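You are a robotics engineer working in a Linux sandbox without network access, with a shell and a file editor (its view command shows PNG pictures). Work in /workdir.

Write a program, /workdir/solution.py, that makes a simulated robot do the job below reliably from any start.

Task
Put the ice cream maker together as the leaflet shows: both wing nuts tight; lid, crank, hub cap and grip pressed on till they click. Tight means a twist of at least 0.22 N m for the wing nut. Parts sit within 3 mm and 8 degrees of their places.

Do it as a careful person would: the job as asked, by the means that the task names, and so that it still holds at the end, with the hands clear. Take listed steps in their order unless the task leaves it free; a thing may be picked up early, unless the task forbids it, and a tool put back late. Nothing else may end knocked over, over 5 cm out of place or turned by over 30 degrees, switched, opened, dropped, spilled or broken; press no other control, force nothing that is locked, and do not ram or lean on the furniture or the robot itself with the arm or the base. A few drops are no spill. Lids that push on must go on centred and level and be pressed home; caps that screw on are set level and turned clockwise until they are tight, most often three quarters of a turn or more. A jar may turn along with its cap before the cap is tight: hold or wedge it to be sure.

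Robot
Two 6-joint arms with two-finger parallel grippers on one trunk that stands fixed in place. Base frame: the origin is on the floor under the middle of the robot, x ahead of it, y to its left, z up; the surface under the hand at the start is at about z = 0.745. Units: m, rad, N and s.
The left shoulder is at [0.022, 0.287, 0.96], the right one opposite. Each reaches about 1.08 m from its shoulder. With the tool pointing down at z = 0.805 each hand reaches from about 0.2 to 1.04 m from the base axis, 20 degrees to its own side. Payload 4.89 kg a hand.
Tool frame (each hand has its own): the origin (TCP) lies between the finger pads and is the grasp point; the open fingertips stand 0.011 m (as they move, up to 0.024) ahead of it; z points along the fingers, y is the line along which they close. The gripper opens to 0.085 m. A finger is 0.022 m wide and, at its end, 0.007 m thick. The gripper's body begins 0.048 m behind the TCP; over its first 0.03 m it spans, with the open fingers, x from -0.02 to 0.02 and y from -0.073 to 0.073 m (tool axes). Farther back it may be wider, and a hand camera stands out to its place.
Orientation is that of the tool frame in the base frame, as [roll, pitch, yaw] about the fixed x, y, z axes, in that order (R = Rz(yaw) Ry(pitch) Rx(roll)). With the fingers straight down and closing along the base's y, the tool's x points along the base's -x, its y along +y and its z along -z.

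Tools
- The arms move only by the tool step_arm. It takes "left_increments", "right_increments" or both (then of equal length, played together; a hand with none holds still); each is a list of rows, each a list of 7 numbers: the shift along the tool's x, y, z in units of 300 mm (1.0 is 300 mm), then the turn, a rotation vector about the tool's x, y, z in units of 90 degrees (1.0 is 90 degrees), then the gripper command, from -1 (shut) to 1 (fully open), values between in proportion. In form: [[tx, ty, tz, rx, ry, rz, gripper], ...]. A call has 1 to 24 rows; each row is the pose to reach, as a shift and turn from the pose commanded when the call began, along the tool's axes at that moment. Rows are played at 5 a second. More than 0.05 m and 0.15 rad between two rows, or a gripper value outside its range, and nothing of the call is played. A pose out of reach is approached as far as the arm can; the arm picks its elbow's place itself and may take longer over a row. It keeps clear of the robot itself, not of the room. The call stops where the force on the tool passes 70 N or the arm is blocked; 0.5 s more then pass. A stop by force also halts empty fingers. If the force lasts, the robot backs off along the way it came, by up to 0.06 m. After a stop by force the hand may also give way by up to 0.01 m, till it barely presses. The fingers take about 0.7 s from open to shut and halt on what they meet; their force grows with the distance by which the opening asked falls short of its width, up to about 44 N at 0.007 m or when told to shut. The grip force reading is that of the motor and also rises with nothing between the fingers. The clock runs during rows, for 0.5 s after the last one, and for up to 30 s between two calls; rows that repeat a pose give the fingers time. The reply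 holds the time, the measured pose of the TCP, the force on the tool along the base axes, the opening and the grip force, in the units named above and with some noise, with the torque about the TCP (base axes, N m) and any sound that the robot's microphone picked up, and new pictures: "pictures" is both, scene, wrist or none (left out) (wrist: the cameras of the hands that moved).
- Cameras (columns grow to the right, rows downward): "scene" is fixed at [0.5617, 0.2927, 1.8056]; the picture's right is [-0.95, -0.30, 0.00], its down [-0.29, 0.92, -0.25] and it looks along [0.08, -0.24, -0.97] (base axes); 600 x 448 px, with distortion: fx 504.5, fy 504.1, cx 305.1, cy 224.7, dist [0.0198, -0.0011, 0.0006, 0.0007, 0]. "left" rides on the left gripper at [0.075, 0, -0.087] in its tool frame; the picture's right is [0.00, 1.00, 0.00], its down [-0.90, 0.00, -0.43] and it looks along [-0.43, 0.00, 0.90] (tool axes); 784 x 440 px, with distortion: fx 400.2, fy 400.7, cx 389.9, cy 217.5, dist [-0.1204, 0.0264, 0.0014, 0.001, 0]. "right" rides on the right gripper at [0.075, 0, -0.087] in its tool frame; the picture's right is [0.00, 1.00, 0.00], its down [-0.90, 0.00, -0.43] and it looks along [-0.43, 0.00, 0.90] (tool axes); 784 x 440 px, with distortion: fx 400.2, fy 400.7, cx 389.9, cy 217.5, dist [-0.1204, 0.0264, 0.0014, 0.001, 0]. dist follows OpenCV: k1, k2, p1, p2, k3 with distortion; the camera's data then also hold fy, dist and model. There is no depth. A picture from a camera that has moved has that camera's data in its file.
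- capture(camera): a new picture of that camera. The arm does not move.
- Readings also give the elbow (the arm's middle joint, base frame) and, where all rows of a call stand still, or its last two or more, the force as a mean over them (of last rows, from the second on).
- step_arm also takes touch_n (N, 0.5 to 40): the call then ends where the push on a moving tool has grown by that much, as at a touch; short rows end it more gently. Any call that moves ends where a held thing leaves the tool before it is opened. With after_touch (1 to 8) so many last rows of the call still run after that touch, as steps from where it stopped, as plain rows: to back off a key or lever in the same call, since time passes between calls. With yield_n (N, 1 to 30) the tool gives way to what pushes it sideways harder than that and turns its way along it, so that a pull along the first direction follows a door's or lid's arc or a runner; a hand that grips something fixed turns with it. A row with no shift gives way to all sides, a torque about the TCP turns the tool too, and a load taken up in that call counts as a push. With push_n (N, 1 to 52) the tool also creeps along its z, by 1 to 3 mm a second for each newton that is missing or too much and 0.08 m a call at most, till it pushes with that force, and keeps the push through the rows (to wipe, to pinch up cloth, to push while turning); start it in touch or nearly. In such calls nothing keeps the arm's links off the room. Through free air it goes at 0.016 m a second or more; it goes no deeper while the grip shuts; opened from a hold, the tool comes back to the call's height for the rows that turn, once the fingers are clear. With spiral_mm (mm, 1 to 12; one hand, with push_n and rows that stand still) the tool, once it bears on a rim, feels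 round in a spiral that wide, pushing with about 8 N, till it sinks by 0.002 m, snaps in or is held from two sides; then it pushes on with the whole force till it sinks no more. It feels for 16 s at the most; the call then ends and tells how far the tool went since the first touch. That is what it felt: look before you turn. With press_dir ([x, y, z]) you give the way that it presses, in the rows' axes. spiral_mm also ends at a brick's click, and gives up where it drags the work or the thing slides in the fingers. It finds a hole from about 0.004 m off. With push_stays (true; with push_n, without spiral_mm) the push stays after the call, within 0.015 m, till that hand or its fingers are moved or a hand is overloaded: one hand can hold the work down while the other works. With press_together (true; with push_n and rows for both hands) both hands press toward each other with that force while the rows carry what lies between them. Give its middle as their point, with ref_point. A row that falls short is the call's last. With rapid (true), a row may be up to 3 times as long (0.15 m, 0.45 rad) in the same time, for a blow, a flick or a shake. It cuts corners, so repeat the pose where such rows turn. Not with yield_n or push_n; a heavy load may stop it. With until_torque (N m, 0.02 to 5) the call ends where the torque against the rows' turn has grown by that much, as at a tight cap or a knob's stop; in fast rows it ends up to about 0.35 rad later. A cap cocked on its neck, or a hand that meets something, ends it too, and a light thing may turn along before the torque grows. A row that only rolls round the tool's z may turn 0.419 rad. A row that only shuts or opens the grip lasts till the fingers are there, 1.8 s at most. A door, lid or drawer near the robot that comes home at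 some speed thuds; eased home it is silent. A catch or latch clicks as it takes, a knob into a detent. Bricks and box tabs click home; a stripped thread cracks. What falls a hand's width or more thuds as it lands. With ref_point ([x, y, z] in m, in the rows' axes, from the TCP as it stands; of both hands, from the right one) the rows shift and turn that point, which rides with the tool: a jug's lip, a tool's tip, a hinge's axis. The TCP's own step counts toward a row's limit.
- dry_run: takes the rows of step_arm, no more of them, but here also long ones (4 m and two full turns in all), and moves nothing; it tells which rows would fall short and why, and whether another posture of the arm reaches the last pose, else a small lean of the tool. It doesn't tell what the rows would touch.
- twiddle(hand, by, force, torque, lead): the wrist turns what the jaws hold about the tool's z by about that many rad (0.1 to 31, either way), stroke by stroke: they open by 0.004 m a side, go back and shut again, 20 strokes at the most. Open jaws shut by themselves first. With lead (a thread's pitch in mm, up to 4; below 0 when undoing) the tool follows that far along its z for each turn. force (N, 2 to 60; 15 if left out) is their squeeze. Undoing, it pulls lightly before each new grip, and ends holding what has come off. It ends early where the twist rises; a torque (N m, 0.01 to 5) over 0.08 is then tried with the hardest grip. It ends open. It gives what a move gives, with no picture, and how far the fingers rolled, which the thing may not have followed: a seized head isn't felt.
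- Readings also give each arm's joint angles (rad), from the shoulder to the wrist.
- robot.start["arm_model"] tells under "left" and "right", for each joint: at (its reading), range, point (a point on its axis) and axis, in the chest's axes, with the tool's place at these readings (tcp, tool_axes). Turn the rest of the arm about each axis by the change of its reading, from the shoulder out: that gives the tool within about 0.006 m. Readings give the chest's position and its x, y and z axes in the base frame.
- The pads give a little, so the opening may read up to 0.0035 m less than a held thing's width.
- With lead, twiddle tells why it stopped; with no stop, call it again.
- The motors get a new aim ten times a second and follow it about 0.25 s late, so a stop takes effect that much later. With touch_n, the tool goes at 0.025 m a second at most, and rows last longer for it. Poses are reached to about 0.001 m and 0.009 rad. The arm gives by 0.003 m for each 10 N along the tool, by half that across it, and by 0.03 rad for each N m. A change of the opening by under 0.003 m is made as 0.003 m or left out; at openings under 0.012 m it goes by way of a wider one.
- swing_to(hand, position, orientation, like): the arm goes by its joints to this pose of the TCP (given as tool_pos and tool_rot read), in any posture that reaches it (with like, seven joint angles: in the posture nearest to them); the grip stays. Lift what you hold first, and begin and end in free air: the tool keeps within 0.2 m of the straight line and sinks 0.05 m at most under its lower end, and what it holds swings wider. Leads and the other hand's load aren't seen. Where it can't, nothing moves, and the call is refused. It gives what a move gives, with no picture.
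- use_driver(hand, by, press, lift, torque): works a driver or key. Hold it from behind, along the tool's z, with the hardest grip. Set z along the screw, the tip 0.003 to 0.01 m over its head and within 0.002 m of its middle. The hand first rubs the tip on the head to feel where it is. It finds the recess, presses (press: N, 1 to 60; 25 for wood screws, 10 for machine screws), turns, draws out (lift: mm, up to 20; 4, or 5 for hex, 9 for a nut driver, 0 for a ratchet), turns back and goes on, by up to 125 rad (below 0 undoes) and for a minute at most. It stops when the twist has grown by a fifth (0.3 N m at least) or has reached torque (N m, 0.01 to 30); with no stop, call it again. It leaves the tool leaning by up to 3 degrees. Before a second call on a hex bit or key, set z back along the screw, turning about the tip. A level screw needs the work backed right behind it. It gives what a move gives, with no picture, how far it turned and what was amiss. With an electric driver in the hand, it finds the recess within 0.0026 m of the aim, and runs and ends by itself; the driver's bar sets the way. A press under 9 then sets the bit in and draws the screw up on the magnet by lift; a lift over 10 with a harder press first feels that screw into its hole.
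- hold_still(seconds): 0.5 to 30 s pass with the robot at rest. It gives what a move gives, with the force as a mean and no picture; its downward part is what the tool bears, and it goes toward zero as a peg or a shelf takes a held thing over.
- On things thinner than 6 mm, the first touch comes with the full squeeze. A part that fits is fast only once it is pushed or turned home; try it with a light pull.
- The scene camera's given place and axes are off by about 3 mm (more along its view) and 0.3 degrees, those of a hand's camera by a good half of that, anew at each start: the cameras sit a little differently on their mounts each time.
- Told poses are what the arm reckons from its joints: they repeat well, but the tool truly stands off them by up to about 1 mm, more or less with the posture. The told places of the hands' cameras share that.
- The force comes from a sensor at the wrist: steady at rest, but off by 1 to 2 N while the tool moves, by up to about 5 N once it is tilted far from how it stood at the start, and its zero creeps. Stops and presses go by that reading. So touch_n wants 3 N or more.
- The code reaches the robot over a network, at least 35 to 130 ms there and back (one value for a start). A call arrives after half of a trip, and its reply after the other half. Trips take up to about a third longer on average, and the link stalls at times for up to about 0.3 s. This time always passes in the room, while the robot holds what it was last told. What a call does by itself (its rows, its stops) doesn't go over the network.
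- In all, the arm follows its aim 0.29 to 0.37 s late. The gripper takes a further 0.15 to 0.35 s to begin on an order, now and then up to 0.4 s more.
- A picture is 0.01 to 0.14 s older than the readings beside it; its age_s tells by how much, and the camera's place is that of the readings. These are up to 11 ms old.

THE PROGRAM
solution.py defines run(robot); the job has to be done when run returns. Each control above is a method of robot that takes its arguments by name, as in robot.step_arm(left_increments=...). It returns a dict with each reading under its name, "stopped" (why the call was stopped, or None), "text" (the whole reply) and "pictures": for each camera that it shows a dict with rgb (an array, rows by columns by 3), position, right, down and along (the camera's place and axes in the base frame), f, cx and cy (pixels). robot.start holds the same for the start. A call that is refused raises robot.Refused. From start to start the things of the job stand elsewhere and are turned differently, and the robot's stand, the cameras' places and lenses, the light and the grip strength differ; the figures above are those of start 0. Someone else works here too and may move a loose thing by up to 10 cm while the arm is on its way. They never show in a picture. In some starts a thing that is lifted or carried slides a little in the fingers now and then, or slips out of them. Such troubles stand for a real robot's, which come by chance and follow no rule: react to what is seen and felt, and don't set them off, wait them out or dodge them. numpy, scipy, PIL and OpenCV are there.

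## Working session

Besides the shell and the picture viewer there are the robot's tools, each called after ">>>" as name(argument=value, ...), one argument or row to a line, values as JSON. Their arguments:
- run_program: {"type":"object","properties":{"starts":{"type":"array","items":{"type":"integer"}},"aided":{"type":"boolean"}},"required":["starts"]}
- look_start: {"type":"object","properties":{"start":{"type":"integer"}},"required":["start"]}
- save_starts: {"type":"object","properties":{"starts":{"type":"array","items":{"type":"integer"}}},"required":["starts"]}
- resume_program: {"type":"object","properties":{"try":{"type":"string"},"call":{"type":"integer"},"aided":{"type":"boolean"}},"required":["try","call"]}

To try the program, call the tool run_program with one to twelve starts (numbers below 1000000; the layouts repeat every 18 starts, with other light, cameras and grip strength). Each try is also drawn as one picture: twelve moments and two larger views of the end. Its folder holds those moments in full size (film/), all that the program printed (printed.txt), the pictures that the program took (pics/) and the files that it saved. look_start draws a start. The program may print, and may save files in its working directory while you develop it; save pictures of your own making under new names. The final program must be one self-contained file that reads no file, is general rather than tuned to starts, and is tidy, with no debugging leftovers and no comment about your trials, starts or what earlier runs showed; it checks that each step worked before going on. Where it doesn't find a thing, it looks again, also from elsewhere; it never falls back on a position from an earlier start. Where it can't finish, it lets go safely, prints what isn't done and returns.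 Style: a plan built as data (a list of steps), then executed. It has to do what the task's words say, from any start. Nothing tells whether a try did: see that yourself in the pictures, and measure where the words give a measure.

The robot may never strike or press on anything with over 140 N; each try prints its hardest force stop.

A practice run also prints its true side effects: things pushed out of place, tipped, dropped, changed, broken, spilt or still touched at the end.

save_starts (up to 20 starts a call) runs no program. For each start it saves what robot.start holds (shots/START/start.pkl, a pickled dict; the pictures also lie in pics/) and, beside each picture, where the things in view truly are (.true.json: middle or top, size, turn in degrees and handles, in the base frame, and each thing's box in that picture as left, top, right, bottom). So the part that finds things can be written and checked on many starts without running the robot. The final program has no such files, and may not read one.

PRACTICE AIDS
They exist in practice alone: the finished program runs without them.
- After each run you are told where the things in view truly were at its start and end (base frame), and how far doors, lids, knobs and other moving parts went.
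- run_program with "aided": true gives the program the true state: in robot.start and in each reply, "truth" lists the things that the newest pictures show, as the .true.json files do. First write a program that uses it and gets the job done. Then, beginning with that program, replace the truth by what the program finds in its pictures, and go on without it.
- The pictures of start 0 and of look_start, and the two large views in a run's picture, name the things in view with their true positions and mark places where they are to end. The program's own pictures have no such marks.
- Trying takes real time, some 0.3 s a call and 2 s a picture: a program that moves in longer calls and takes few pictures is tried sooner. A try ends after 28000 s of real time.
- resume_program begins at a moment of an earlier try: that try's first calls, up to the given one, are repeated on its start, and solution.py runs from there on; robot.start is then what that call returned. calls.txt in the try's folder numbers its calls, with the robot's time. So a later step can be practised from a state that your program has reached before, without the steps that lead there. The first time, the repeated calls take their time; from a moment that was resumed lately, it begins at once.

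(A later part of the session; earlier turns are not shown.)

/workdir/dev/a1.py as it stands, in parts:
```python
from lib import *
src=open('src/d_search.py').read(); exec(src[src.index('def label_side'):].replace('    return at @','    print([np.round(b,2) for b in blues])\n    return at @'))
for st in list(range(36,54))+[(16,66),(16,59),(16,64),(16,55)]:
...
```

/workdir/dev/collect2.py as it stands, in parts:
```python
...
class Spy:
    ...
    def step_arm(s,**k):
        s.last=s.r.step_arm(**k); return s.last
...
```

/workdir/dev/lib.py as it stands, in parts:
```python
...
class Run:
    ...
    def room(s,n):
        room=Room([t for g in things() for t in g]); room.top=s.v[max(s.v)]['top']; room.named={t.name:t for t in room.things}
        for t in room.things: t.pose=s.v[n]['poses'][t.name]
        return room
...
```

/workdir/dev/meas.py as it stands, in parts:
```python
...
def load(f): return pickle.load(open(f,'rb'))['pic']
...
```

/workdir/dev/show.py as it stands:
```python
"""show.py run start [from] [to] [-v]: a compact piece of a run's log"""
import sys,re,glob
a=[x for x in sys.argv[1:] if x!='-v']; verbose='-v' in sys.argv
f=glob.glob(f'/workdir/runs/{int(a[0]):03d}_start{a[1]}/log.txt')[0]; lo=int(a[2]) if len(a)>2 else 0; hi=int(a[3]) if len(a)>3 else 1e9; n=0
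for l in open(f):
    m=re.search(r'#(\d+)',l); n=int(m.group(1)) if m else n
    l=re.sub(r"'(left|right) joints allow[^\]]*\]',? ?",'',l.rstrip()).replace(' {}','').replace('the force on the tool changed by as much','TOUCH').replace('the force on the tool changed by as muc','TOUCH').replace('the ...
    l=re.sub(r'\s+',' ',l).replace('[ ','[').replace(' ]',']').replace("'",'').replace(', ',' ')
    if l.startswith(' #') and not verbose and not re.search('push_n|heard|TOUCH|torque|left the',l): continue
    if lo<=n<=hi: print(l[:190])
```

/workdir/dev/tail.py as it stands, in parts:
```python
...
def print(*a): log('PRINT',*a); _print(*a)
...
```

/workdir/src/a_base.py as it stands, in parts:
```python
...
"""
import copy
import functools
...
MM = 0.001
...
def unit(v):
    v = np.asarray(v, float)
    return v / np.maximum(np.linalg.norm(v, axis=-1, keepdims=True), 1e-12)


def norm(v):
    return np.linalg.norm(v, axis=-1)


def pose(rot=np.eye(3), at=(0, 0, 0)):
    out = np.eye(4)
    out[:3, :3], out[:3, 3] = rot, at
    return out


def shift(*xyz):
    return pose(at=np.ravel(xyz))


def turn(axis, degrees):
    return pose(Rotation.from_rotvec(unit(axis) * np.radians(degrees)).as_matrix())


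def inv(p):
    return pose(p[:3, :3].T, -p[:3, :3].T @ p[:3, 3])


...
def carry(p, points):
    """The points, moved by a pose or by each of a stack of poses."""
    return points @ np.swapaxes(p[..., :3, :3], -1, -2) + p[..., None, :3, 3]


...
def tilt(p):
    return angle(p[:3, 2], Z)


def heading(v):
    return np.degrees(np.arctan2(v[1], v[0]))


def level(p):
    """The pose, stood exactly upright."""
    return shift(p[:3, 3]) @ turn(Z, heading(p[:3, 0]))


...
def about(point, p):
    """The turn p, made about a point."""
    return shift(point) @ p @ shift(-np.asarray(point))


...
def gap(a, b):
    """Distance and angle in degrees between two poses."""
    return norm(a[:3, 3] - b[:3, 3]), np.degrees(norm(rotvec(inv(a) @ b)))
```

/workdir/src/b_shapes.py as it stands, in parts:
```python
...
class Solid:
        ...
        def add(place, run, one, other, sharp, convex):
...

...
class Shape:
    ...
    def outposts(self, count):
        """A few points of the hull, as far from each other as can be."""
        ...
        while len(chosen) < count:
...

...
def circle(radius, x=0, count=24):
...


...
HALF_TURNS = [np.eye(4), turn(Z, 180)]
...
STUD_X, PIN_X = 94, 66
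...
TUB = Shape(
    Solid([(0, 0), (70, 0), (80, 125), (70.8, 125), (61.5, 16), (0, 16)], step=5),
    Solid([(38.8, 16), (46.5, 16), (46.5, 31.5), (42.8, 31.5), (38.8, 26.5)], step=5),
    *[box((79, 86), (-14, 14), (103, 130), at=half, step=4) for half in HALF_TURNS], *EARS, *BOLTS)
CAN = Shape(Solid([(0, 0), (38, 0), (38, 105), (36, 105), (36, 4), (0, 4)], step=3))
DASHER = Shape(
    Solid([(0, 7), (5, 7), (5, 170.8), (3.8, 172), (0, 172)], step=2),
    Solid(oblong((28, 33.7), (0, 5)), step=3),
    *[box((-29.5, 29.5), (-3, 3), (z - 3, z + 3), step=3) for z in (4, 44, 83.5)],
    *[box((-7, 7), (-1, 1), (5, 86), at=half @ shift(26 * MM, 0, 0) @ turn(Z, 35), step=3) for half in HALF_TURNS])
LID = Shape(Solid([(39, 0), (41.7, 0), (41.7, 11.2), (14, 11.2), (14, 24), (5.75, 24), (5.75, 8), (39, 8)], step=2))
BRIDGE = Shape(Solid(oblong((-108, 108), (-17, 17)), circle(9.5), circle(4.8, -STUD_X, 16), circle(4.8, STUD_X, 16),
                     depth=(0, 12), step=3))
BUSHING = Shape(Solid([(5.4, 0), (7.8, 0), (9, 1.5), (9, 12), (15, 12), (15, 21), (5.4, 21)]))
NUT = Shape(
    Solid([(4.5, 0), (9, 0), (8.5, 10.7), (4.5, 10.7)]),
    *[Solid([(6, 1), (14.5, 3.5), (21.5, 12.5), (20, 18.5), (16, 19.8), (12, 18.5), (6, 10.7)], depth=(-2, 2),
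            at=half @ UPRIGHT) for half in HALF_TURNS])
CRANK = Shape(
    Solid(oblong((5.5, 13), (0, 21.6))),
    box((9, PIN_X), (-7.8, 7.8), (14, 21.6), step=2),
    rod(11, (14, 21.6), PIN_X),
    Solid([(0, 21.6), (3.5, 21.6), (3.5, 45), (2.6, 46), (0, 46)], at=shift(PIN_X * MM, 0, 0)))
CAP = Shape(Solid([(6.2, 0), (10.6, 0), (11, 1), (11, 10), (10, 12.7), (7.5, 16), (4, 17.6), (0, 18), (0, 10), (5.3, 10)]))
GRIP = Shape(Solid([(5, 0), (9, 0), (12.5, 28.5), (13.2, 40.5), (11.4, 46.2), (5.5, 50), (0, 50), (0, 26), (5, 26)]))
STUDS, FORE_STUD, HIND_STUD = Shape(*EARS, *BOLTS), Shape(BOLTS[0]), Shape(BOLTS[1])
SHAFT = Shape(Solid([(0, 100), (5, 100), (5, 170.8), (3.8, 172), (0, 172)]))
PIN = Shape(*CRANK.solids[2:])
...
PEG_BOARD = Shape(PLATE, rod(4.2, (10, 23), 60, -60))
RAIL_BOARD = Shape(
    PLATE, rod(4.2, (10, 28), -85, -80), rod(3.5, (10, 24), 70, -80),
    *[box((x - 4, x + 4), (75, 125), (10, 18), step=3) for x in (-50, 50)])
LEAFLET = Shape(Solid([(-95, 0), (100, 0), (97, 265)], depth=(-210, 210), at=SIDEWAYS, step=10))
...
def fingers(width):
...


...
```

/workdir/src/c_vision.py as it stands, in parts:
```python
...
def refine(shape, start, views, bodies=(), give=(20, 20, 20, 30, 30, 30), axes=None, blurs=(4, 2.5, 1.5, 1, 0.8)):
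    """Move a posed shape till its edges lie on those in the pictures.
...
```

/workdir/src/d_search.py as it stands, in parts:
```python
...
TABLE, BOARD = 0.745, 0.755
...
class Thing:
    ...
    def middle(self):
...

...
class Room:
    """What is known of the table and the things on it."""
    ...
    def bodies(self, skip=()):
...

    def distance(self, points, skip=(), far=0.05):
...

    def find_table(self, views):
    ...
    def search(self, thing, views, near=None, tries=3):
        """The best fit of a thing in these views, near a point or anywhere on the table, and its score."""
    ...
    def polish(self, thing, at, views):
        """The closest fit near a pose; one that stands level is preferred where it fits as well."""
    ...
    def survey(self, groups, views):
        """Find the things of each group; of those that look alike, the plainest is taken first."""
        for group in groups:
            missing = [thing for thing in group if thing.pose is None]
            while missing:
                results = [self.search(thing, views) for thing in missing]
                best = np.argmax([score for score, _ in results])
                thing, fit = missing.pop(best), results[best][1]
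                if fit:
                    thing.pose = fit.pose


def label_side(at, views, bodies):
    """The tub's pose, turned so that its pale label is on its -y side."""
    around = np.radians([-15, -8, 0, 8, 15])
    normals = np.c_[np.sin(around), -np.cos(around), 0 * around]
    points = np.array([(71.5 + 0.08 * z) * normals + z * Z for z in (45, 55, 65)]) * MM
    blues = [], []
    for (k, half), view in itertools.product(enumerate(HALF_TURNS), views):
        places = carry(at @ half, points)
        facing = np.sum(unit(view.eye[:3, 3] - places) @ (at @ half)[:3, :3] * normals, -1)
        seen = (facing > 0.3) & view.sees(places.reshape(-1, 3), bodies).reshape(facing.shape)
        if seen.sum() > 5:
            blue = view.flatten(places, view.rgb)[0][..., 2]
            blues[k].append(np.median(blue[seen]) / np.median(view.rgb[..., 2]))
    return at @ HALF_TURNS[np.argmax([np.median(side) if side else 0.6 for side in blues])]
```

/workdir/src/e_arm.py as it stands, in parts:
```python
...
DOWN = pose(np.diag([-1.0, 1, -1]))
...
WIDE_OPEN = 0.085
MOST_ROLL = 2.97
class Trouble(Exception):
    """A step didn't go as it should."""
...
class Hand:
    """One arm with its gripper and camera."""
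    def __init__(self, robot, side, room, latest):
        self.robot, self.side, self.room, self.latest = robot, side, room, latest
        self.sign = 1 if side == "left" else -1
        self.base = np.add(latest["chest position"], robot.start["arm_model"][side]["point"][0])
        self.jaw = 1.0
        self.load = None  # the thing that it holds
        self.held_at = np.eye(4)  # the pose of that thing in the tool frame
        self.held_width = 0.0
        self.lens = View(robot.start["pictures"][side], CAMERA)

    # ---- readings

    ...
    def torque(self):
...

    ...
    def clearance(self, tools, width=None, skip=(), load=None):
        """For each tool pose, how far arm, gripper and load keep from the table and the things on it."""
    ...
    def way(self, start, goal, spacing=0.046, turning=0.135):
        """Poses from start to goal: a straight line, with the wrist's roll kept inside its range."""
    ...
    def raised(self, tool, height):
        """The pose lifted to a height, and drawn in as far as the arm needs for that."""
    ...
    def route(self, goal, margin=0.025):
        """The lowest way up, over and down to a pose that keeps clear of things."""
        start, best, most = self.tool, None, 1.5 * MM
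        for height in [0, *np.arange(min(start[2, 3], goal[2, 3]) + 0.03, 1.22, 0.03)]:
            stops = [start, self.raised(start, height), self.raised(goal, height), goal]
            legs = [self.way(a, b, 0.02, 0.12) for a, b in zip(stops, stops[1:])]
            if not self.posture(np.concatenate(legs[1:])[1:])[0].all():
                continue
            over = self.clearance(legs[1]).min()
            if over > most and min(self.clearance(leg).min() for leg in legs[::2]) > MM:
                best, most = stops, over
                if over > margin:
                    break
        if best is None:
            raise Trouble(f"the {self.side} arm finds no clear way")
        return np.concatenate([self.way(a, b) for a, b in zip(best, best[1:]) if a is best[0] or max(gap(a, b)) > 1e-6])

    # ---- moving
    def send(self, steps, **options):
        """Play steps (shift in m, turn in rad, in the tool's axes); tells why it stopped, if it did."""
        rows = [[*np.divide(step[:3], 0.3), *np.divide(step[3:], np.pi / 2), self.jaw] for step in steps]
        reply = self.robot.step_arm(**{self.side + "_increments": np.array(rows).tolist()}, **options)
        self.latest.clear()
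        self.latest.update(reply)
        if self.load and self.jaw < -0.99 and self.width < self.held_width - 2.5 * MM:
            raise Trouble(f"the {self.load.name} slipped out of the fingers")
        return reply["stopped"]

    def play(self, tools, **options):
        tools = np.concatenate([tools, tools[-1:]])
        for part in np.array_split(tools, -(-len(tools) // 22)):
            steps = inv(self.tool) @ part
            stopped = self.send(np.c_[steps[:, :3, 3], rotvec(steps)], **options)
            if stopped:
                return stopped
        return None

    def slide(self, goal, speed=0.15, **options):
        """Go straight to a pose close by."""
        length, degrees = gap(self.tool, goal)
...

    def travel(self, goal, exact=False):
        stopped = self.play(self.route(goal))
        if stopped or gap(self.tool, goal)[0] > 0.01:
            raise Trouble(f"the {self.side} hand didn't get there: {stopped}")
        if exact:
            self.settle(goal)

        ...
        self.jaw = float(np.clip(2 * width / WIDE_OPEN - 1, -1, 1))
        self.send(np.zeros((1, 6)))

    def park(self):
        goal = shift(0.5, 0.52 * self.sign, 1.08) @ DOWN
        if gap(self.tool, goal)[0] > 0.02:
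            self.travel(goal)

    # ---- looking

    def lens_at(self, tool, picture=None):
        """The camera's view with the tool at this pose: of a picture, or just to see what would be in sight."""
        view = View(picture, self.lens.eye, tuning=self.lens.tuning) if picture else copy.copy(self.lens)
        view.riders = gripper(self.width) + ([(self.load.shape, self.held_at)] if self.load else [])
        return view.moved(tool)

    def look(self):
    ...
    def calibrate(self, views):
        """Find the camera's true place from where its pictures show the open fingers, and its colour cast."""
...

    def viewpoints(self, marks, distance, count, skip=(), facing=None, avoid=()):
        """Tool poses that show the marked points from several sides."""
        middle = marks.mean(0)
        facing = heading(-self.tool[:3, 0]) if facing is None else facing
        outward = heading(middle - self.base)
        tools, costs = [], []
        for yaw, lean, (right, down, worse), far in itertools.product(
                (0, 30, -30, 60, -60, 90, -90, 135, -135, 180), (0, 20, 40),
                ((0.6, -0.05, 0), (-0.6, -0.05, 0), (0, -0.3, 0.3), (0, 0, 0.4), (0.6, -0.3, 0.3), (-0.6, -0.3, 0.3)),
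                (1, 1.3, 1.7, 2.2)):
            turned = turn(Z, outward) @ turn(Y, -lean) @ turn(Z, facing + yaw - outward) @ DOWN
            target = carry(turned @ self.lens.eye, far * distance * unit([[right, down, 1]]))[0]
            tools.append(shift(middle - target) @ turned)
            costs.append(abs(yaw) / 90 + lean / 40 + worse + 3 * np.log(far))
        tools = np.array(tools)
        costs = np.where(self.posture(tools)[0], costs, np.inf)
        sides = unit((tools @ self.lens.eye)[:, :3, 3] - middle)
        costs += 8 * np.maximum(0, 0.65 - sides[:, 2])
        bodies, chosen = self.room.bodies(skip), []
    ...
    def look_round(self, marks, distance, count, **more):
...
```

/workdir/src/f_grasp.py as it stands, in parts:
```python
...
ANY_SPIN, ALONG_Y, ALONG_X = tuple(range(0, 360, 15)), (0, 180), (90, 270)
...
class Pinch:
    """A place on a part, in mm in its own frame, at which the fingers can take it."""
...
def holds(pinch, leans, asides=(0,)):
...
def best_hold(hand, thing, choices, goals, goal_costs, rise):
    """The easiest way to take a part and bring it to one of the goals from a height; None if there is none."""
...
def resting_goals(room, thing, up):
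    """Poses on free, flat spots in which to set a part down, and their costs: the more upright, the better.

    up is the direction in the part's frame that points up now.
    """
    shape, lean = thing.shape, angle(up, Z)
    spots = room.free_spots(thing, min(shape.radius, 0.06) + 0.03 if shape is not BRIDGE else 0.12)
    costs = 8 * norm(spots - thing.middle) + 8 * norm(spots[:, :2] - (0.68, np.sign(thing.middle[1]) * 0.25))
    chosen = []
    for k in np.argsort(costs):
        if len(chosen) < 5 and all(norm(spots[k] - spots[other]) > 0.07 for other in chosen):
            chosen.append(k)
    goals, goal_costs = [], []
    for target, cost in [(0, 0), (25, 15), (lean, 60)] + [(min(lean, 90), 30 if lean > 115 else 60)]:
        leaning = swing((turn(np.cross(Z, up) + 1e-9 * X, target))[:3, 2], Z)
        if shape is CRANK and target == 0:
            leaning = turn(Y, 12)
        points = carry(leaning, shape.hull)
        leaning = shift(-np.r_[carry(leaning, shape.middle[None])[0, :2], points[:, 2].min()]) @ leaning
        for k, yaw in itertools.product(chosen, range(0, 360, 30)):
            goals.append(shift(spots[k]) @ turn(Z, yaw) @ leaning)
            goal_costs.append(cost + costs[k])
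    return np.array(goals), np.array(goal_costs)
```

```bash
cd /workdir && python - <<'EOF'
import re
p='src/e_arm.py'; s=open(p).read()
s=s.replace('''        self.held_width = 0.0
''','''        self.held_width = 0.0
        self.taken_from = None  # the pose in which that thing lay
        self.sounds = ""
''')
s=s.replace('''        start, best, most = self.tool, None, 1.5 * MM
''','''        start, best, most = self.tool, None, 1.5 * MM
        least = min(MM, self.clearance([start])[0] - 2 * MM), MM
''')
s=s.replace('''            if over > most and min(self.clearance(leg).min() for leg in legs[::2]) > MM:''',
'''            if over > most and all(self.clearance(leg).min() > room for leg, room in zip(legs[::2], least)):''')
s=s.replace('''        return np.concatenate([self.way(a, b) for a, b in zip(best, best[1:]) if a is best[0] or max(gap(a, b)) > 1e-6])
''','''        return np.concatenate([self.way(a, b, 0.024 if self.load else 0.046) for a, b in zip(best, best[1:])
                               if a is best[0] or max(gap(a, b)) > 1e-6])
''')
a=s.index('        reply = self.robot.step_arm'); b=s.index('    def play(')
s=s[:a]+'''        try:
            reply = self.robot.step_arm(**{self.side + "_increments": np.array(rows).tolist()}, **options)
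        except self.robot.Refused as refusal:
            raise Trouble(f"a move was refused: {refusal}") from refusal
        self.latest.clear()
        self.latest.update(reply)
        self.sounds += str(reply.get("heard", ""))
        if self.load and self.width < self.held_width - 2.5 * MM:
            raise Trouble(f"the {self.unload().name} slipped out of the fingers")
        return reply["stopped"]

    def unload(self):
        """Reckon the held thing as left where it is."""
        thing, self.load = self.load, None
        thing.pose = self.tool @ self.held_at
        return thing

'''+s[b:]
a=s.index('    def travel('); b=s.index('    # ---- looking')
s=s[:a]+'''    def travel(self, goal):
        stopped = self.play(self.route(goal))
        if stopped or gap(self.tool, goal)[0] > 0.01:
            raise Trouble(f"the {self.side} hand didn't get there: {stopped}")

    def settle(self, goal):
        for _ in range(2):
            length, degrees = gap(self.tool, goal)
            if length > 0.6 * MM or degrees > 0.6:
                self.slide(goal)

    def twist(self, degrees, pace, **options):
        """Roll the wrist clockwise, by at most pace degrees a row."""
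        calls = int(np.ceil(abs(degrees) / pace / 22))
        shares = np.linspace(0, 1 / calls, 1 + int(np.ceil(abs(degrees) / pace / calls)))[1:]
        steps = np.outer(np.r_[shares, shares[-1]], (0, 0, 0, 0, 0, np.radians(degrees)))
        return any(self.send(steps, **options) for _ in range(calls))

    def bear_down(self, newtons, rows=5):
        self.send(np.zeros((rows, 6)), push_n=newtons, press_dir=(-self.tool[2, :3]).tolist())

    def grip(self, width):
        jaw, self.jaw = self.jaw, float(np.clip(2 * width / WIDE_OPEN - 1, -1, 1))
        if jaw != self.jaw:
            self.send(np.zeros((1, 6)))

    def let_go(self):
        """Open the fingers a little, draw them back till they are clear, and open them wide."""
        if self.load:
            self.unload()
            self.grip(self.width + 0.012)
        backs = [self.tool @ shift(0, 0, -back) for back in np.arange(0.035, 0.2, 0.015)]
        clear = np.minimum(self.clearance(backs), self.clearance(backs, WIDE_OPEN)) > 0.008
        self.slide(backs[np.argmax(clear)], 0.08)
        self.grip(WIDE_OPEN)

    def park(self):
        goal = shift(0.5, 0.52 * self.sign, 1.08) @ DOWN
        if gap(self.tool, goal)[0] > 0.02:
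            self.travel(goal)

'''+s[b:]
open(p,'w').write(s)

p='src/d_search.py'; s=open(p).read()
s=s.replace("else 0.6 for side in blues","else 0.32 for side in blues")
s=s.replace("missing = [thing for thing in group if thing.pose is None]","missing = [thing for thing in group if thing.pose is None and thing.fitted is None]")
open(p,'w').write(s)
EOF
cat > src/g_job.py <<'EOF'


# ---------------------------------------------------------------- the job

SURVEY = ((0.5, 0.1), (0.66, 0.1), (0.82, 0.14), (0.82, 0.42), (0.66, 0.42), (0.5, 0.42))
LEANS = (0, 15, -15, 30, -30)
PROBES = np.vstack([circle(1.7, count=6), circle(3.4, count=11)]) * MM  # where to feel for a hole that was missed
PITCH = 1.25 * MM
TIGHT = 0.36  # N m; well over the 0.22 that is asked for
ATTEMPTS = 9


def things():
    """All that stands on the table, in groups that look alike, in the order in which they are sought."""
    nut = (Pinch((0, 0, 16), 4, 3.5, ALONG_Y), Pinch((0, 0, 14), 43, 4, ALONG_X))
    bridge = tuple(Pinch((x, 0, 6), 34, 4, ALONG_Y, LEANS) for x in (0, 35, -35, 70, -70))
    return [
        [Thing("leaflet", LEAFLET, ("steel",), 2)],
        [Thing("tub", TUB, ("walnut", "red"), 2)],
        [Thing("right board", RAIL_BOARD, ("board",), 2)],
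        [Thing("left board", PEG_BOARD, ("board",), 2)],
        [Thing("bridge", BRIDGE, ("red",), 2, bridge),
         Thing("crank", CRANK, ("red",), 1, (Pinch((0, 0, 12), 26, 8, ALONG_Y, LEANS), Pinch((PIN_X, 0, 37), 7, 4, ALONG_X)))],
        [Thing("dasher", DASHER, ("steel",), 2, (Pinch((0, 0, 152), 10, 12, leans=LEANS), Pinch((0, 0, 115), 10, 8))),
         Thing("lid", LID, ("steel",), 0, (Pinch((0, 0, 18), 28, 5, leans=LEANS[:3]),)),
         Thing("can", CAN, ("steel",), 0, (Pinch((0, 0, 92), 76, 12, leans=LEANS),))],
        [Thing("bushing", BUSHING, ("brass",), 0, (Pinch((0, 0, 16.5), 30, 3.5), Pinch((0, 0, 5), 18, 4))),
         Thing("hub cap", CAP, ("brass",), 0, (Pinch((0, 0, 6.5), 22, 3.5),), 0.5)],
        [Thing("grip", GRIP, ("walnut",), 0, (Pinch((0, 0, 36), 26.4, 11, leans=LEANS),), 0.5)],
        [Thing("first wing nut", NUT, ("steel",), 2, nut, 0.36)],
        [Thing("second wing nut", NUT, ("steel",), 2, nut, 0.36)],
    ]


@dataclass(eq=False)
class Step:
    """One part and where it goes; lengths in mm."""
    part: str
    host: str  # the thing that it goes into or onto
    guide: Shape  # the piece of the host to aim at
    seat: tuple  # x and z of its place in the tub's frame
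    entry: float  # how far above that place it can first meet anything
    ledges: dict  # the things that it can catch on, each with the height above its place at which it would
    finish: str = "lay"  # "lay", "click" or "screw"


class Job:
    def __init__(self, robot):
        self.latest, self.groups = dict(robot.start), things()
        self.room = Room([thing for group in self.groups for thing in group])
        self.named = {thing.name: thing for thing in self.room.things}
        self.tub = self.named["tub"]
        self.hands = [Hand(robot, side, self.room, self.latest) for side in ("left", "right")]
        self.sweeps = 0
        self.fast = set()  # the steps whose parts have clicked or are tight

    @property
    def assembly(self):
        return [thing for thing in self.room.things if thing is self.tub or thing.fitted is not None]

    def use(self, hand):
        """Get the other hand out of this one's way."""
        for other in self.hands:
            if other is not hand:
                other.park()
        return hand

    def hands_for(self, thing):
        return sorted(self.hands, key=lambda hand: norm((thing.middle - hand.base)[:2]))

    # ---- finding things

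    def sweep(self, hand):
        """Pictures of one side of the table; each sweep takes them from other places."""
        yaw, (dx, dz) = (0, 35, -35)[self.sweeps % 3], ((0, 0), (0.04, -0.03), (-0.04, -0.02))[self.sweeps % 3]
        self.use(hand)
        views = []
        for x, y in SURVEY:
            hand.travel(hand.raised(shift(x + dx, 0.02 + y * hand.sign, 1.08 + dz) @ turn(Z, yaw * hand.sign) @ DOWN, 0))
            views.append(hand.look())
        if not self.sweeps:
            hand.calibrate(views)
        return views

    def survey(self):
        """Look the whole table over, and find the tub and all loose parts afresh."""
        views = [view for hand in self.hands for view in self.sweep(hand)]
        self.sweeps += 1
        self.room.find_table(views)
        before = self.tub.pose
        for thing in self.room.things:
            if thing.loose or thing is self.tub:
                thing.pose = None
        self.room.survey(self.groups[:4], views)
        right, left = self.named["right board"], self.named["left board"]
        if right.pose is not None and left.pose is not None and right.middle[1] > left.middle[1]:
            right.pose, left.pose = left.pose, right.pose
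        for board in (right, left):
            if board.pose is not None and board.pose[1, 0] > 0:
                board.pose = board.pose @ turn(Z, 180)
        if self.tub.pose is None and before is None:
            raise Trouble("the tub can't be found")
        found = before if self.tub.pose is None else self.tub.pose
        if self.named["can"].fitted is None:
            self.move_tub(label_side(found, views, self.room.bodies()))
        else:
            self.move_tub(min((found @ half for half in HALF_TURNS), key=lambda at: gap(at, before)[1]))
        self.room.survey(self.groups[4:], views)

    def locate(self, thing):
        """Measure from close by how a loose part lies; look farther afield if it isn't there."""
        earlier = []
        for attempt in range(6):
            if thing.pose is None:
                self.survey()
                if thing.pose is None:
                    continue
            hand = self.use(self.hands_for(thing)[0])
            marks = carry(thing.pose, thing.shape.outposts(20))
            marks[:, 2] = np.maximum(marks[:, 2], BOARD + 0.005)
            views = hand.look_round(marks, 0.16 + thing.shape.radius, 3, skip=[thing], avoid=earlier)
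            fit = self.room.search(thing, views, near=thing.middle)[1]
            fit = fit and self.room.polish(thing, fit.pose, views)
            if fit and fit.share > thing.plain and min(fit.shares) > 0.6 * thing.plain:
                thing.pose = fit.pose
                return
            fit = self.room.search(thing, views)[1]
            thing.pose = fit.pose if fit and attempt % 2 == 0 else None
            earlier = views
        raise Trouble(f"the {thing.name} can't be found")

    # ---- measuring the ice cream maker

    def move_tub(self, at):
        """Reckon the tub to stand here, with all that sits in it."""
        self.tub.pose = level(at)
        self.tub.pose[2, 3] = np.clip(at[2, 3], TABLE - 1.5 * MM, TABLE + 1.5 * MM)
        for thing in self.assembly:
            if thing is not self.tub:
                thing.pose = self.tub.pose @ thing.fitted

    def mount(self, thing, at):
        thing.pose, thing.fitted = at, inv(self.tub.pose) @ at

    def seat(self, step, host=None):
        """The pose in which a step's part is to end, centred on its host or on another thing."""
        at = carry(self.named[host or step.host].pose, np.array([[step.seat[0] * MM, 0, 0]]))[0]
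        return pose(self.tub.pose[:3, :3], (*at[:2], self.tub.pose[2, 3] + step.seat[1] * MM))

    def fit_tub(self, views, offset=(0, 0)):
        start = shift(*offset, 0) @ self.tub.pose
        return refine(TUB, start, views, self.room.bodies([self.tub]), (4, 4, 1, 0.003, 0.003, 2), start)

    def inspect(self, hand, step, count=3, avoid=()):
        """Look at a step's place from several sides, and measure the tub and the piece to aim at."""
        host = self.named[step.host]
        for _ in range(3):
            guide = carry(host.pose, step.guide.hull)
            radius = max(norm((guide - guide.mean(0))[:, :2]).max(), 0.02)
            marks = np.c_[guide.mean(0)[:2] + circle(radius, count=12), np.full(12, guide[:, 2].max() + 0.004)]
            views = self.use(hand).look_round(marks, 0.15 + radius, count, avoid=avoid,
                                              skip=self.assembly + [self.named[step.part]])
            fit = self.fit_tub(views)
            if fit.share < 0.42:
                fit = max(fit, *[self.fit_tub(views, offset) for offset in circle(0.008, count=6)], key=lambda f: f.share)
            if fit.share > 0.3:
                self.move_tub(fit.pose)
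                self.sight(step, views)
                return views
            self.survey()
        raise Trouble("the tub can't be measured")

    def sight(self, step, views):
        host = self.named[step.host]
        give = (1.5, 1.5, 0.003, 0.003, 0.003, 0.7 if step.guide is STUDS else 0.003)
        fit = refine(step.guide, host.pose, views, self.room.bodies(), give, blurs=(3, 2, 1.3, 1, 0.8))
        if fit.share > 0.3 and max(fit.seen) > 0.2:
            self.move_tub(fit.pose) if host is self.tub else self.mount(host, level(fit.pose))
        return fit

    def at_place(self, step, at, within):
        """Whether a pose of a step's part is about over its place."""
        return at is not None and norm((at - self.seat(step))[:2, 3]) < within

    def examine(self, step, views):
        """The best fit of a part that is in or on its place."""
        thing, seat = self.named[step.part], self.seat(step)
        spin = turn(Z, heading(thing.pose[:3, 0]) - heading(seat[:3, 0]))
        starts = [shift(0, 0, up * MM) @ seat @ spin for up in (0, 5, *step.ledges.values())] + [thing.pose]
        fits = [refine(thing.shape, start, views, self.room.bodies([thing]), (2, 2, 2, 2, 2, 5)) for start in starts]
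        return max(fits, key=lambda fit: fit.share + 0.05 * (fit is fits[0]))

    def check(self, hand, step):
        """Whether a step's part is seen to sit in its place; its pose is None if it isn't about there."""
        thing, views = self.named[step.part], []
        for count in (2, 3):
            views = self.inspect(hand, step, count, views)
            fit, seat = self.examine(step, views), self.seat(step)
            off = inv(seat) @ fit.pose
            period = 360 / thing.alike if thing.alike and step.finish != "screw" else 1
            askew = abs((heading(off[:3, 0]) + period / 2) % period - period / 2)
            seen = fit.share > 0.8 * thing.plain
            if seen and norm(off[:3, 3]) < 2.7 * MM and max(tilt(off), askew) < 6:
                self.mount(thing, level(shift(0, 0, -off[2, 3]) @ fit.pose))
                return True
        thing.pose = fit.pose if seen else None
        return False

    def gauge(self, hand, hold, view):
        """See in a picture whether the part has slid in the fingers, and reckon with it if so."""
        thing, tool = hand.load, view.eye @ inv(hand.lens.eye)
        bare = copy.copy(view)
        bare.riders = view.riders[:-1]
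        pivot = tool @ shift(carry(hand.held_at, np.array([hold.pinch.at]) * MM)[0])
        fits = [refine(thing.shape, pivot @ shift(dx * MM, 0, dz * MM) @ turn(Y, lean) @ inv(pivot) @ tool @ hand.held_at,
                       [bare], self.room.bodies(), (2, 0.1, 2, 0.1, 5, 0.1), pivot)
                for dx, dz, lean in ((0, 0, 0), (0, 4, 0), (0, 8, 0), (4, 2, 0), (-4, 2, 0), (0, 2, 8), (0, 2, -8))]
        best = max(fits, key=lambda fit: fit.share + 0.08 * (fit is fits[0]))
        length, degrees = gap(pivot, best.pose @ inv(tool @ hand.held_at) @ pivot)
        if length > 2.5 * MM or degrees > 3:
            hand.held_at = inv(tool) @ best.pose
        return best

    # ---- picking up and putting down

    def take(self, hand, thing, hold):
        """Close the fingers on a part."""
        tool = thing.pose @ inv(hold.at)
        self.use(hand).grip(hold.opening)
        hand.travel(tool @ shift(0, 0, -0.05))
        fit = refine(thing.shape, thing.pose, [hand.look()], self.room.bodies([thing]), (1, 1, 0.3, 0.5, 0.5, 1),
                     blurs=(2, 1.3, 0.8))
        if fit.seen[0] > 0.3 and fit.share < 0.55 * thing.plain:
            thing.pose = None
            raise Trouble(f"the {thing.name} has moved")
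        for back, speed in ((0.008, 0.025), (0, 0.015)):
            if hand.slide(tool @ shift(0, 0, -back), speed, touch_n=5) and gap(hand.tool, tool)[0] > 0.002:
                raise Trouble(f"the fingers met something on their way to the {thing.name}")
        missed = (inv(hand.tool) @ tool)[:3, 3] * (1, 0, 1)
        hand.grip(0)
        if abs(hand.width - hold.pinch.width * MM) > 0.003:
            hand.grip(hold.opening)
            raise Trouble(f"the fingers didn't close on the {thing.name} as they should")
        hand.load, hand.held_at, hand.held_width = thing, shift(missed) @ hold.at, hand.width
        hand.taken_from, thing.pose = thing.pose, None
        return fit

    def lift(self, hand):
        hand.slide(shift(0, 0, 0.035) @ hand.tool, 0.05)

    def set_down(self, hand, goal, hold=None):
        """Put the held part down in this pose."""
        hand.travel(shift(0, 0, 0.025) @ goal @ inv(hand.held_at))
        if hold:
            self.gauge(hand, hold, hand.look())
        tool = goal @ inv(hand.held_at)
        hand.slide(shift(0, 0, 0.008) @ tool, 0.025, touch_n=4) or hand.slide(shift(0, 0, -0.004) @ tool, 0.008, touch_n=3)
        hand.let_go()

    def hold_to_fit(self, step):
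        """The hand and the hold with which a step's part can go straight to its place, if there are such."""
        thing = self.named[step.part]
        spins = range(0, 360, 15 if step.finish == "screw" or not thing.alike else 360 // thing.alike)
        goals = np.array([self.seat(step) @ turn(Z, spin) for spin in spins])
        choices = list(holds(thing.pinches[0], thing.pinches[0].leans))
        for hand in self.hands_for(thing):
            hold = tilt(thing.pose) < 25 and best_hold(hand, thing, choices, goals, 0, (step.entry + 15) * MM)
            if hold:
                return hand, hold
        return None

    def stand_up(self, thing):
        """Move a part to a free spot, and turn it as nearly upright as one hold allows."""
        choices = [hold for pinch in thing.pinches for hold in holds(pinch, range(-170, 181, 10), (0, 5, -5))]
        for hand in self.hands_for(thing):
            hold = best_hold(hand, thing, choices, *resting_goals(self.room, thing, thing.pose[2, :3]), 0.03)
            if hold:
                self.take(hand, thing, hold)
                self.lift(hand)
                self.set_down(hand, hold.goal, hold)
                return
        raise Trouble(f"the fingers can't get at the {thing.name}")

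    def prepare(self, step):
        """Find a step's part, and stand it up if need be; gives the hand and the hold to fit it with."""
        thing = self.named[step.part]
        for _ in range(5):
            if not self.at_place(step, thing.pose, 0.02):
                self.locate(thing)
            if not thing.alike:
                thing.pose = thing.pose @ turn(Z, heading(thing.pose[2, :2]))
            choice = self.hold_to_fit(step)
            if choice:
                return choice
            self.stand_up(thing)
        raise Trouble(f"the {thing.name} won't stand")

    # ---- fitting

    def height(self, hand, step):
        """How far the held part is above its place, in mm."""
        return ((hand.tool @ hand.held_at)[2, 3] - self.seat(step)[2, 3]) / MM

    def hover(self, hand, hold, step):
        """Bring the held part over its place; gives its pose in that place."""
        goal = pose(hold.goal[:3, :3], self.seat(step)[:3, 3])
        if hand.load.alike and step.finish != "screw":
            goal = min((self.seat(step) @ half for half in HALF_TURNS), key=lambda at: gap(at, goal)[1])
        hand.travel(shift(0, 0, (step.entry + 14) * MM) @ goal @ inv(hand.held_at))
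        view = hand.look()
        self.gauge(hand, hold, view)
        fit = self.fit_tub([view])
        if fit.seen[0] > 0.3 and (fit.share < 0.2 or fit.share > 0.4 and gap(fit.pose, self.tub.pose)[0] > 0.005):
            raise Trouble("the tub has moved")
        hand.settle(shift(0, 0, (step.entry + 7) * MM) @ goal @ inv(hand.held_at))
        return goal

    def lower(self, hand, goal, height, speed=0.008):
        """Take the held part to a height in mm over a pose; tells whether it touched something on the way."""
        return hand.slide(shift(0, 0, height * MM) @ goal @ inv(hand.held_at), speed, touch_n=4)

    def feel_top(self, hand, goal, step, top):
        """Touch the stud with the nut's rim, to learn just how far the nut stands out of the fingers."""
        aside = shift(5 * MM * hand.tool[:3, 1]) @ goal
        hand.slide(shift(0, 0, (top + 5) * MM) @ aside @ inv(hand.held_at))
        if not self.lower(hand, aside, top - 5, 0.005):
            raise Trouble(f"the {step.part} doesn't meet its stud")
        hand.held_at = inv(hand.tool) @ shift(0, 0, (top - self.height(hand, step)) * MM) @ hand.tool @ hand.held_at
        hand.slide(shift(0, 0, 3 * MM) @ hand.tool)

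    def pass_ledge(self, hand, goal, step, ledge):
        """Get the held part past a ledge, feeling round for the hole if need be; gives its pose in its place."""
        depth = 1.7 if step.finish == "screw" else 3.5
        aim, probes, above, followed = goal, list(PROBES), ledge + 3, 0
        while True:
            if not self.lower(hand, aim, above, 0.025):
                hand.settle(shift(0, 0, above * MM) @ aim @ inv(hand.held_at))
            free = hand.force
            self.lower(hand, aim, ledge - depth - 2)
            if self.height(hand, step) > ledge - depth:
                hand.bear_down(5 if step.guide is STUDS else 9)
            if self.height(hand, step) < ledge - depth:
                return aim
            aside, above = (hand.force - free) * (1, 1, 0), max(ledge, self.height(hand, step)) + 3
            hand.slide(shift(0, 0, (above - self.height(hand, step)) * MM) @ hand.tool)
            if norm(aside) > 2 and followed < 3:
                aim, followed = shift(MM * unit(aside)) @ aim, followed + 1
            elif probes:
                aim = shift(*probes.pop(0), 0) @ goal @ turn(Z, 0.5 * (len(probes) % 3 - 1))
            else:
                raise Trouble(f"the {step.part} won't go into its place")

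    def insert(self, hand, goal, step):
        """Lower the held part into its place by touch."""
        for name, ledge in step.ledges.items():
            goal = pose(goal[:3, :3], self.seat(step, name)[:3, 3])
            if step.finish == "screw":
                self.feel_top(hand, goal, step, ledge)
            goal = self.pass_ledge(hand, goal, step, ledge)
        if step.finish != "screw" and self.height(hand, step) > 7:
            self.lower(hand, goal, 6, 0.025)
        if step.finish != "screw":
            self.lower(hand, goal, -3)

    def lay(self, hand, step):
        for newtons in (10, 18):
            if self.height(hand, step) > 1.5:
                hand.bear_down(newtons, 8)

    def click(self, hand, step):
        for newtons in (12, 25, 38, 52):
            hand.bear_down(newtons, 8)
            if "snap" in hand.sounds or "click" in hand.sounds:
                self.fast.add(step)
                return
        raise Trouble(f"the {step.part} didn't click")

    def regrip(self, hand, at):
        """Open the fingers, turn them back by half a turn, and take the nut anew in this pose."""
        nut = hand.unload()
        hand.grip(0.056)
        hand.held_at = next(holds(nut.pinches[0], (0,))).at
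        hand.twist(-180, 23)
        hand.settle(pose(level(hand.tool @ hand.held_at)[:3, :3], at) @ inv(hand.held_at))
        free = hand.torque[2]
        hand.grip(0)
        if abs(hand.width - hand.held_width) > 2 * MM:
            hand.grip(0.056)
            raise Trouble(f"the fingers didn't close on the {nut.name} as they should")
        hand.load, nut.pose = nut, None
        return free

    def screw(self, hand, step):
        """Turn the nut down by half turns, slowly near the end, and then by little steps till it is tight."""
        hand.bear_down(3)
        free, at = hand.torque[2], (hand.tool @ hand.held_at)[:3, 3]
        turns = np.arange(7, 160 - np.degrees(hand.roll), 7)
        stopped = hand.play(np.array([about(at, turn(Z, -k)) @ hand.tool for k in turns]), push_n=3, until_torque=0.1)
        lowest = self.seat(step)[2, 3]
        for stroke in range(20):
            if stopped and self.tighten(hand, step, free):
                return
            at[2] = (hand.tool @ hand.held_at)[2, 3] if stroke < 3 else max(at[2] - PITCH / 2, lowest)
            free = self.regrip(hand, at)
            stopped = hand.twist(180, 22 if at[2] > lowest + 2.5 * MM else 5, until_torque=0.1,
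                                 **({"push_n": 3} if stroke < 2 else {}))
        raise Trouble(f"the {step.part} doesn't get tight")

    def tighten(self, hand, step, free):
        while hand.roll < MOST_ROLL - 0.05:
            if hand.torque[2] - free > TIGHT:
                self.fast.add(step)
                return True
            hand.twist(2, 1)
        return False

    # ---- a whole step

    def fit(self, step):
        """Do a step, or what is left of it."""
        thing = self.named[step.part]
        if self.tub.pose is None:
            self.survey()
        if self.at_place(step, thing.pose, 0.02) and self.done(self.hands_for(thing)[0], step):
            return
        hand, hold = self.prepare(step)
        started = step.finish == "screw" and self.at_place(step, thing.pose, 0.003)
        if not self.at_place(step, thing.pose, 0.02):
            self.inspect(hand, step)
        self.take(hand, thing, hold)
        hand.sounds = ""
        if not started:
            self.lift(hand)
            self.insert(hand, self.hover(hand, hold, step), step)
        getattr(self, step.finish)(hand, step)
        hand.let_go()
        if not self.done(hand, step):
            raise Trouble(f"the {step.part} isn't in its place")

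    def done(self, hand, step):
        """Whether a step's part is home; one that has clicked or is tight needn't also be plain to see."""
        thing = self.named[step.part]
        spin = turn(Z, heading(thing.pose[:3, 0]) - heading(self.tub.pose[:3, 0]))
        seen = self.check(hand, step)
        if step in self.fast and not seen:
            self.mount(thing, self.seat(step) @ spin)
        if step.finish != "lay" and step not in self.fast:
            thing.fitted = None
        return thing.fitted is not None

    def recover(self, step):
        """Put down what is held, and get the hands up and clear."""
        thing = self.named[step.part]
        for hand in self.hands:
            lowest = min(step.ledges.values()) - 1
            if hand.load and not (self.at_place(step, hand.tool @ hand.held_at, 0.005) and self.height(hand, step) < lowest):
                with contextlib.suppress(Trouble):
                    self.set_down(hand, hand.taken_from)
            with contextlib.suppress(Trouble):
                if hand.load:
                    hand.slide(shift(0, 0, TABLE - hand.tool[2, 3]) @ hand.tool, 0.025, touch_n=4)
            with contextlib.suppress(Trouble):
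                if hand.tool[2, 3] < 1.04 or hand.jaw < 1:
                    hand.let_go()
                    hand.play(hand.way(hand.tool, hand.raised(hand.tool, 1.06)))
        if thing.pose is not None and not self.at_place(step, thing.pose, 0.02):
            if self.room.distance(carry(thing.pose, thing.shape.hull), [thing]).min() > 0.008:
                thing.pose = None


PLAN = [
    Step("can", "tub", TUB, (0, 16), 135, {"tub": 13}),
    Step("dasher", "can", CAN, (0, 20), 101, {"can": 101}),
    Step("lid", "dasher", SHAFT, (0, 113), 79, {"dasher": 71, "can": 8}, "click"),
    Step("bridge", "tub", STUDS, (0, 140), 52, {"tub": 23}),
    Step("bushing", "dasher", SHAFT, (0, 140), 52, {"dasher": 52, "bridge": 12}),
    Step("first wing nut", "tub", FORE_STUD, (STUD_X, 152), 11, {"tub": 11}, "screw"),
    Step("second wing nut", "tub", HIND_STUD, (-STUD_X, 152), 11, {"tub": 11}, "screw"),
    Step("crank", "dasher", SHAFT, (0, 161), 31, {"dasher": 31}, "click"),
    Step("hub cap", "dasher", SHAFT, (0, 182.6), 10, {"dasher": 9.4}, "click"),
    Step("grip", "crank", PIN, (PIN_X, 182.6), 24.5, {"crank": 24.4}, "click"),
]


def run(robot):
    job, left = Job(robot), list(PLAN)
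    attempts = ATTEMPTS
    while left and attempts:
        try:
            job.fit(left[0])
            left, attempts = left[1:], ATTEMPTS
        except Trouble as trouble:
            print(f"{left[0].part}: {trouble}")
            job.recover(left[0])
            attempts -= 1
    for hand in job.hands:
        with contextlib.suppress(Trouble):
            hand.park()
    print("Not done: " + ", ".join(step.part for step in left) if left else "The ice cream maker is put together.")
EOF
sed -i 's/^import copy$/import contextlib\nimport copy/' src/a_base.py
python - <<'EOF'
p='/workdir/src/e_arm.py'; s=open(p).read()
s=s.replace('''    def viewpoints(self, marks, distance, count, skip=(), facing=None, avoid=()):''','''    def viewpoints(self, marks, distance, count, skip=(), avoid=()):''')
s=s.replace('''        facing = heading(-self.tool[:3, 0]) if facing is None else facing
''','')
s=s.replace("turn(Z, facing + yaw - outward)","turn(Z, yaw)")
open(p,'w').write(s)
EOF
grep -n "Mz" runs/016_start6[46]/log.txt | grep -E "small|turned" | awk '{print}' | sort -t= -k4 | tail -3
```

```text
runs/016_start66/log.txt:330:  small 9 roll=13.6 h=-0.86 Mz=0.17 F=[-1.2 -0.6  1.5] w=4.0
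runs/016_start66/log.txt:334:  small 11 roll=19.3 h=-0.86 Mz=0.17 F=[-1.2 -0.9  0.5] w=4.0
runs/016_start66/log.txt:358:  small 23 roll=55.4 h=-0.96 Mz=0.18 F=[-1.2 -3.7  1.4] w=4.0
```

```bash
cd /workdir && python dev/show.py 16 66 215 345 | grep -E "turned|small|truth" | sed -E 's/c=\[[^]]*\]//; s/ w=.*//' | awk 'NR%2==0' | cut -c1-90 | tail -36
```

```text
 turned 276 h=3.77 Mz=0.16
 truth  yaw=-142 tilt=1.8 ERR=[-0.7 -1.4 -2.5] true yaw=-142.0 tilt=0
 turned 456 h=2.87 Mz=0.15
 truth  yaw=38 tilt=3.4 ERR=[-1.5 -1.7 -3.1] true yaw=38.0 tilt=0
 turned 636 h=2.45 Mz=0.14
 truth  yaw=-142 tilt=1.0 ERR=[-1.1 -1.8 -2.6] true yaw=-142.0 tilt=0
 turned 815 h=1.56 Mz=0.15
 truth  yaw=38 tilt=2.7 ERR=[-1.3 -0.7 -2.3] true yaw=38.0 tilt=0
 turned 995 h=1.05 Mz=0.15
 truth  yaw=-142 tilt=0.7 ERR=[-0.2 -0.1 -2.9] true yaw=-141.0 tilt=0
 turned 1175 h=0.35 Mz=0.12
 truth  yaw=39 tilt=2.4 ERR=[-0.5 0.4 -2.6] true yaw=39.0 tilt=0
 turned 1354 h=-0.36 Mz=0.14
 truth  yaw=-141 tilt=0.9 ERR=[1.7 1.6 -3.1] true yaw=-141.0 tilt=0
 turned 1534 h=-0.94 Mz=0.14
 truth  yaw=39 tilt=2.4 ERR=[1.8 2.4 -2.5] true yaw=40.0 tilt=0
 small 1 roll=-10.8 h=-0.76 Mz=0.15 F=[-0.6 -0.9 1.6]
 small 3 roll=-4.9 h=-0.76 Mz=0.15 F=[-0.1 -1.6 0.6]
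 small 5 roll=1.5 h=-0.76 Mz=0.14 F=[-1.3 0. 1.2]
 small 7 roll=7.2 h=-0.76 Mz=0.15 F=[-1.4 -0.1 0.6]
 small 9 roll=13.6 h=-0.86 Mz=0.17 F=[-1.2 -0.6 1.5]
 small 11 roll=19.3 h=-0.86 Mz=0.17 F=[-1.2 -0.9 0.5]
 small 13 roll=25.4 h=-1.06 Mz=0.14 F=[-1.1 -0.5 1.5]
 small 15 roll=31.3 h=-1.06 Mz=0.12 F=[-1.2 0.1 1.2]
 small 17 roll=37.6 h=-1.06 Mz=0.14 F=[-0.6 -0.4 0.2]
 small 19 roll=43.3 h=-1.16 Mz=0.13 F=[-1.1 -0.2 1.1]
 small 21 roll=49.5 h=-1.16 Mz=0.15 F=[-0.7 -3. 0.8]
 small 23 roll=55.4 h=-0.96 Mz=0.18 F=[-1.2 -3.7 1.4]
 small 25 roll=61.4 h=-1.06 Mz=0.16 F=[-1. -3.2 1.7]
 small 27 roll=67.4 h=-1.16 Mz=0.15 F=[-0.4 -3.5 2.3]
 small 29 roll=73.6 h=-1.16 Mz=0.16 F=[-0.3 -2.8 2.]
 small 31 roll=79.5 h=-1.26 Mz=0.17 F=[-0.6 -4. 1.9]
 small 33 roll=85.3 h=-1.16 Mz=0.13 F=[0. -3.7 2.6]
 small 35 roll=91.6 h=-1.16 Mz=0.14 F=[-0.2 -2.8 1.6]
 small 37 roll=97.1 h=-1.16 Mz=0.15 F=[-0.3 -3.6 0.8]
 small 39 roll=103.2 h=-1.26 Mz=0.15 F=[-0.3 -3.7 1.2]
```

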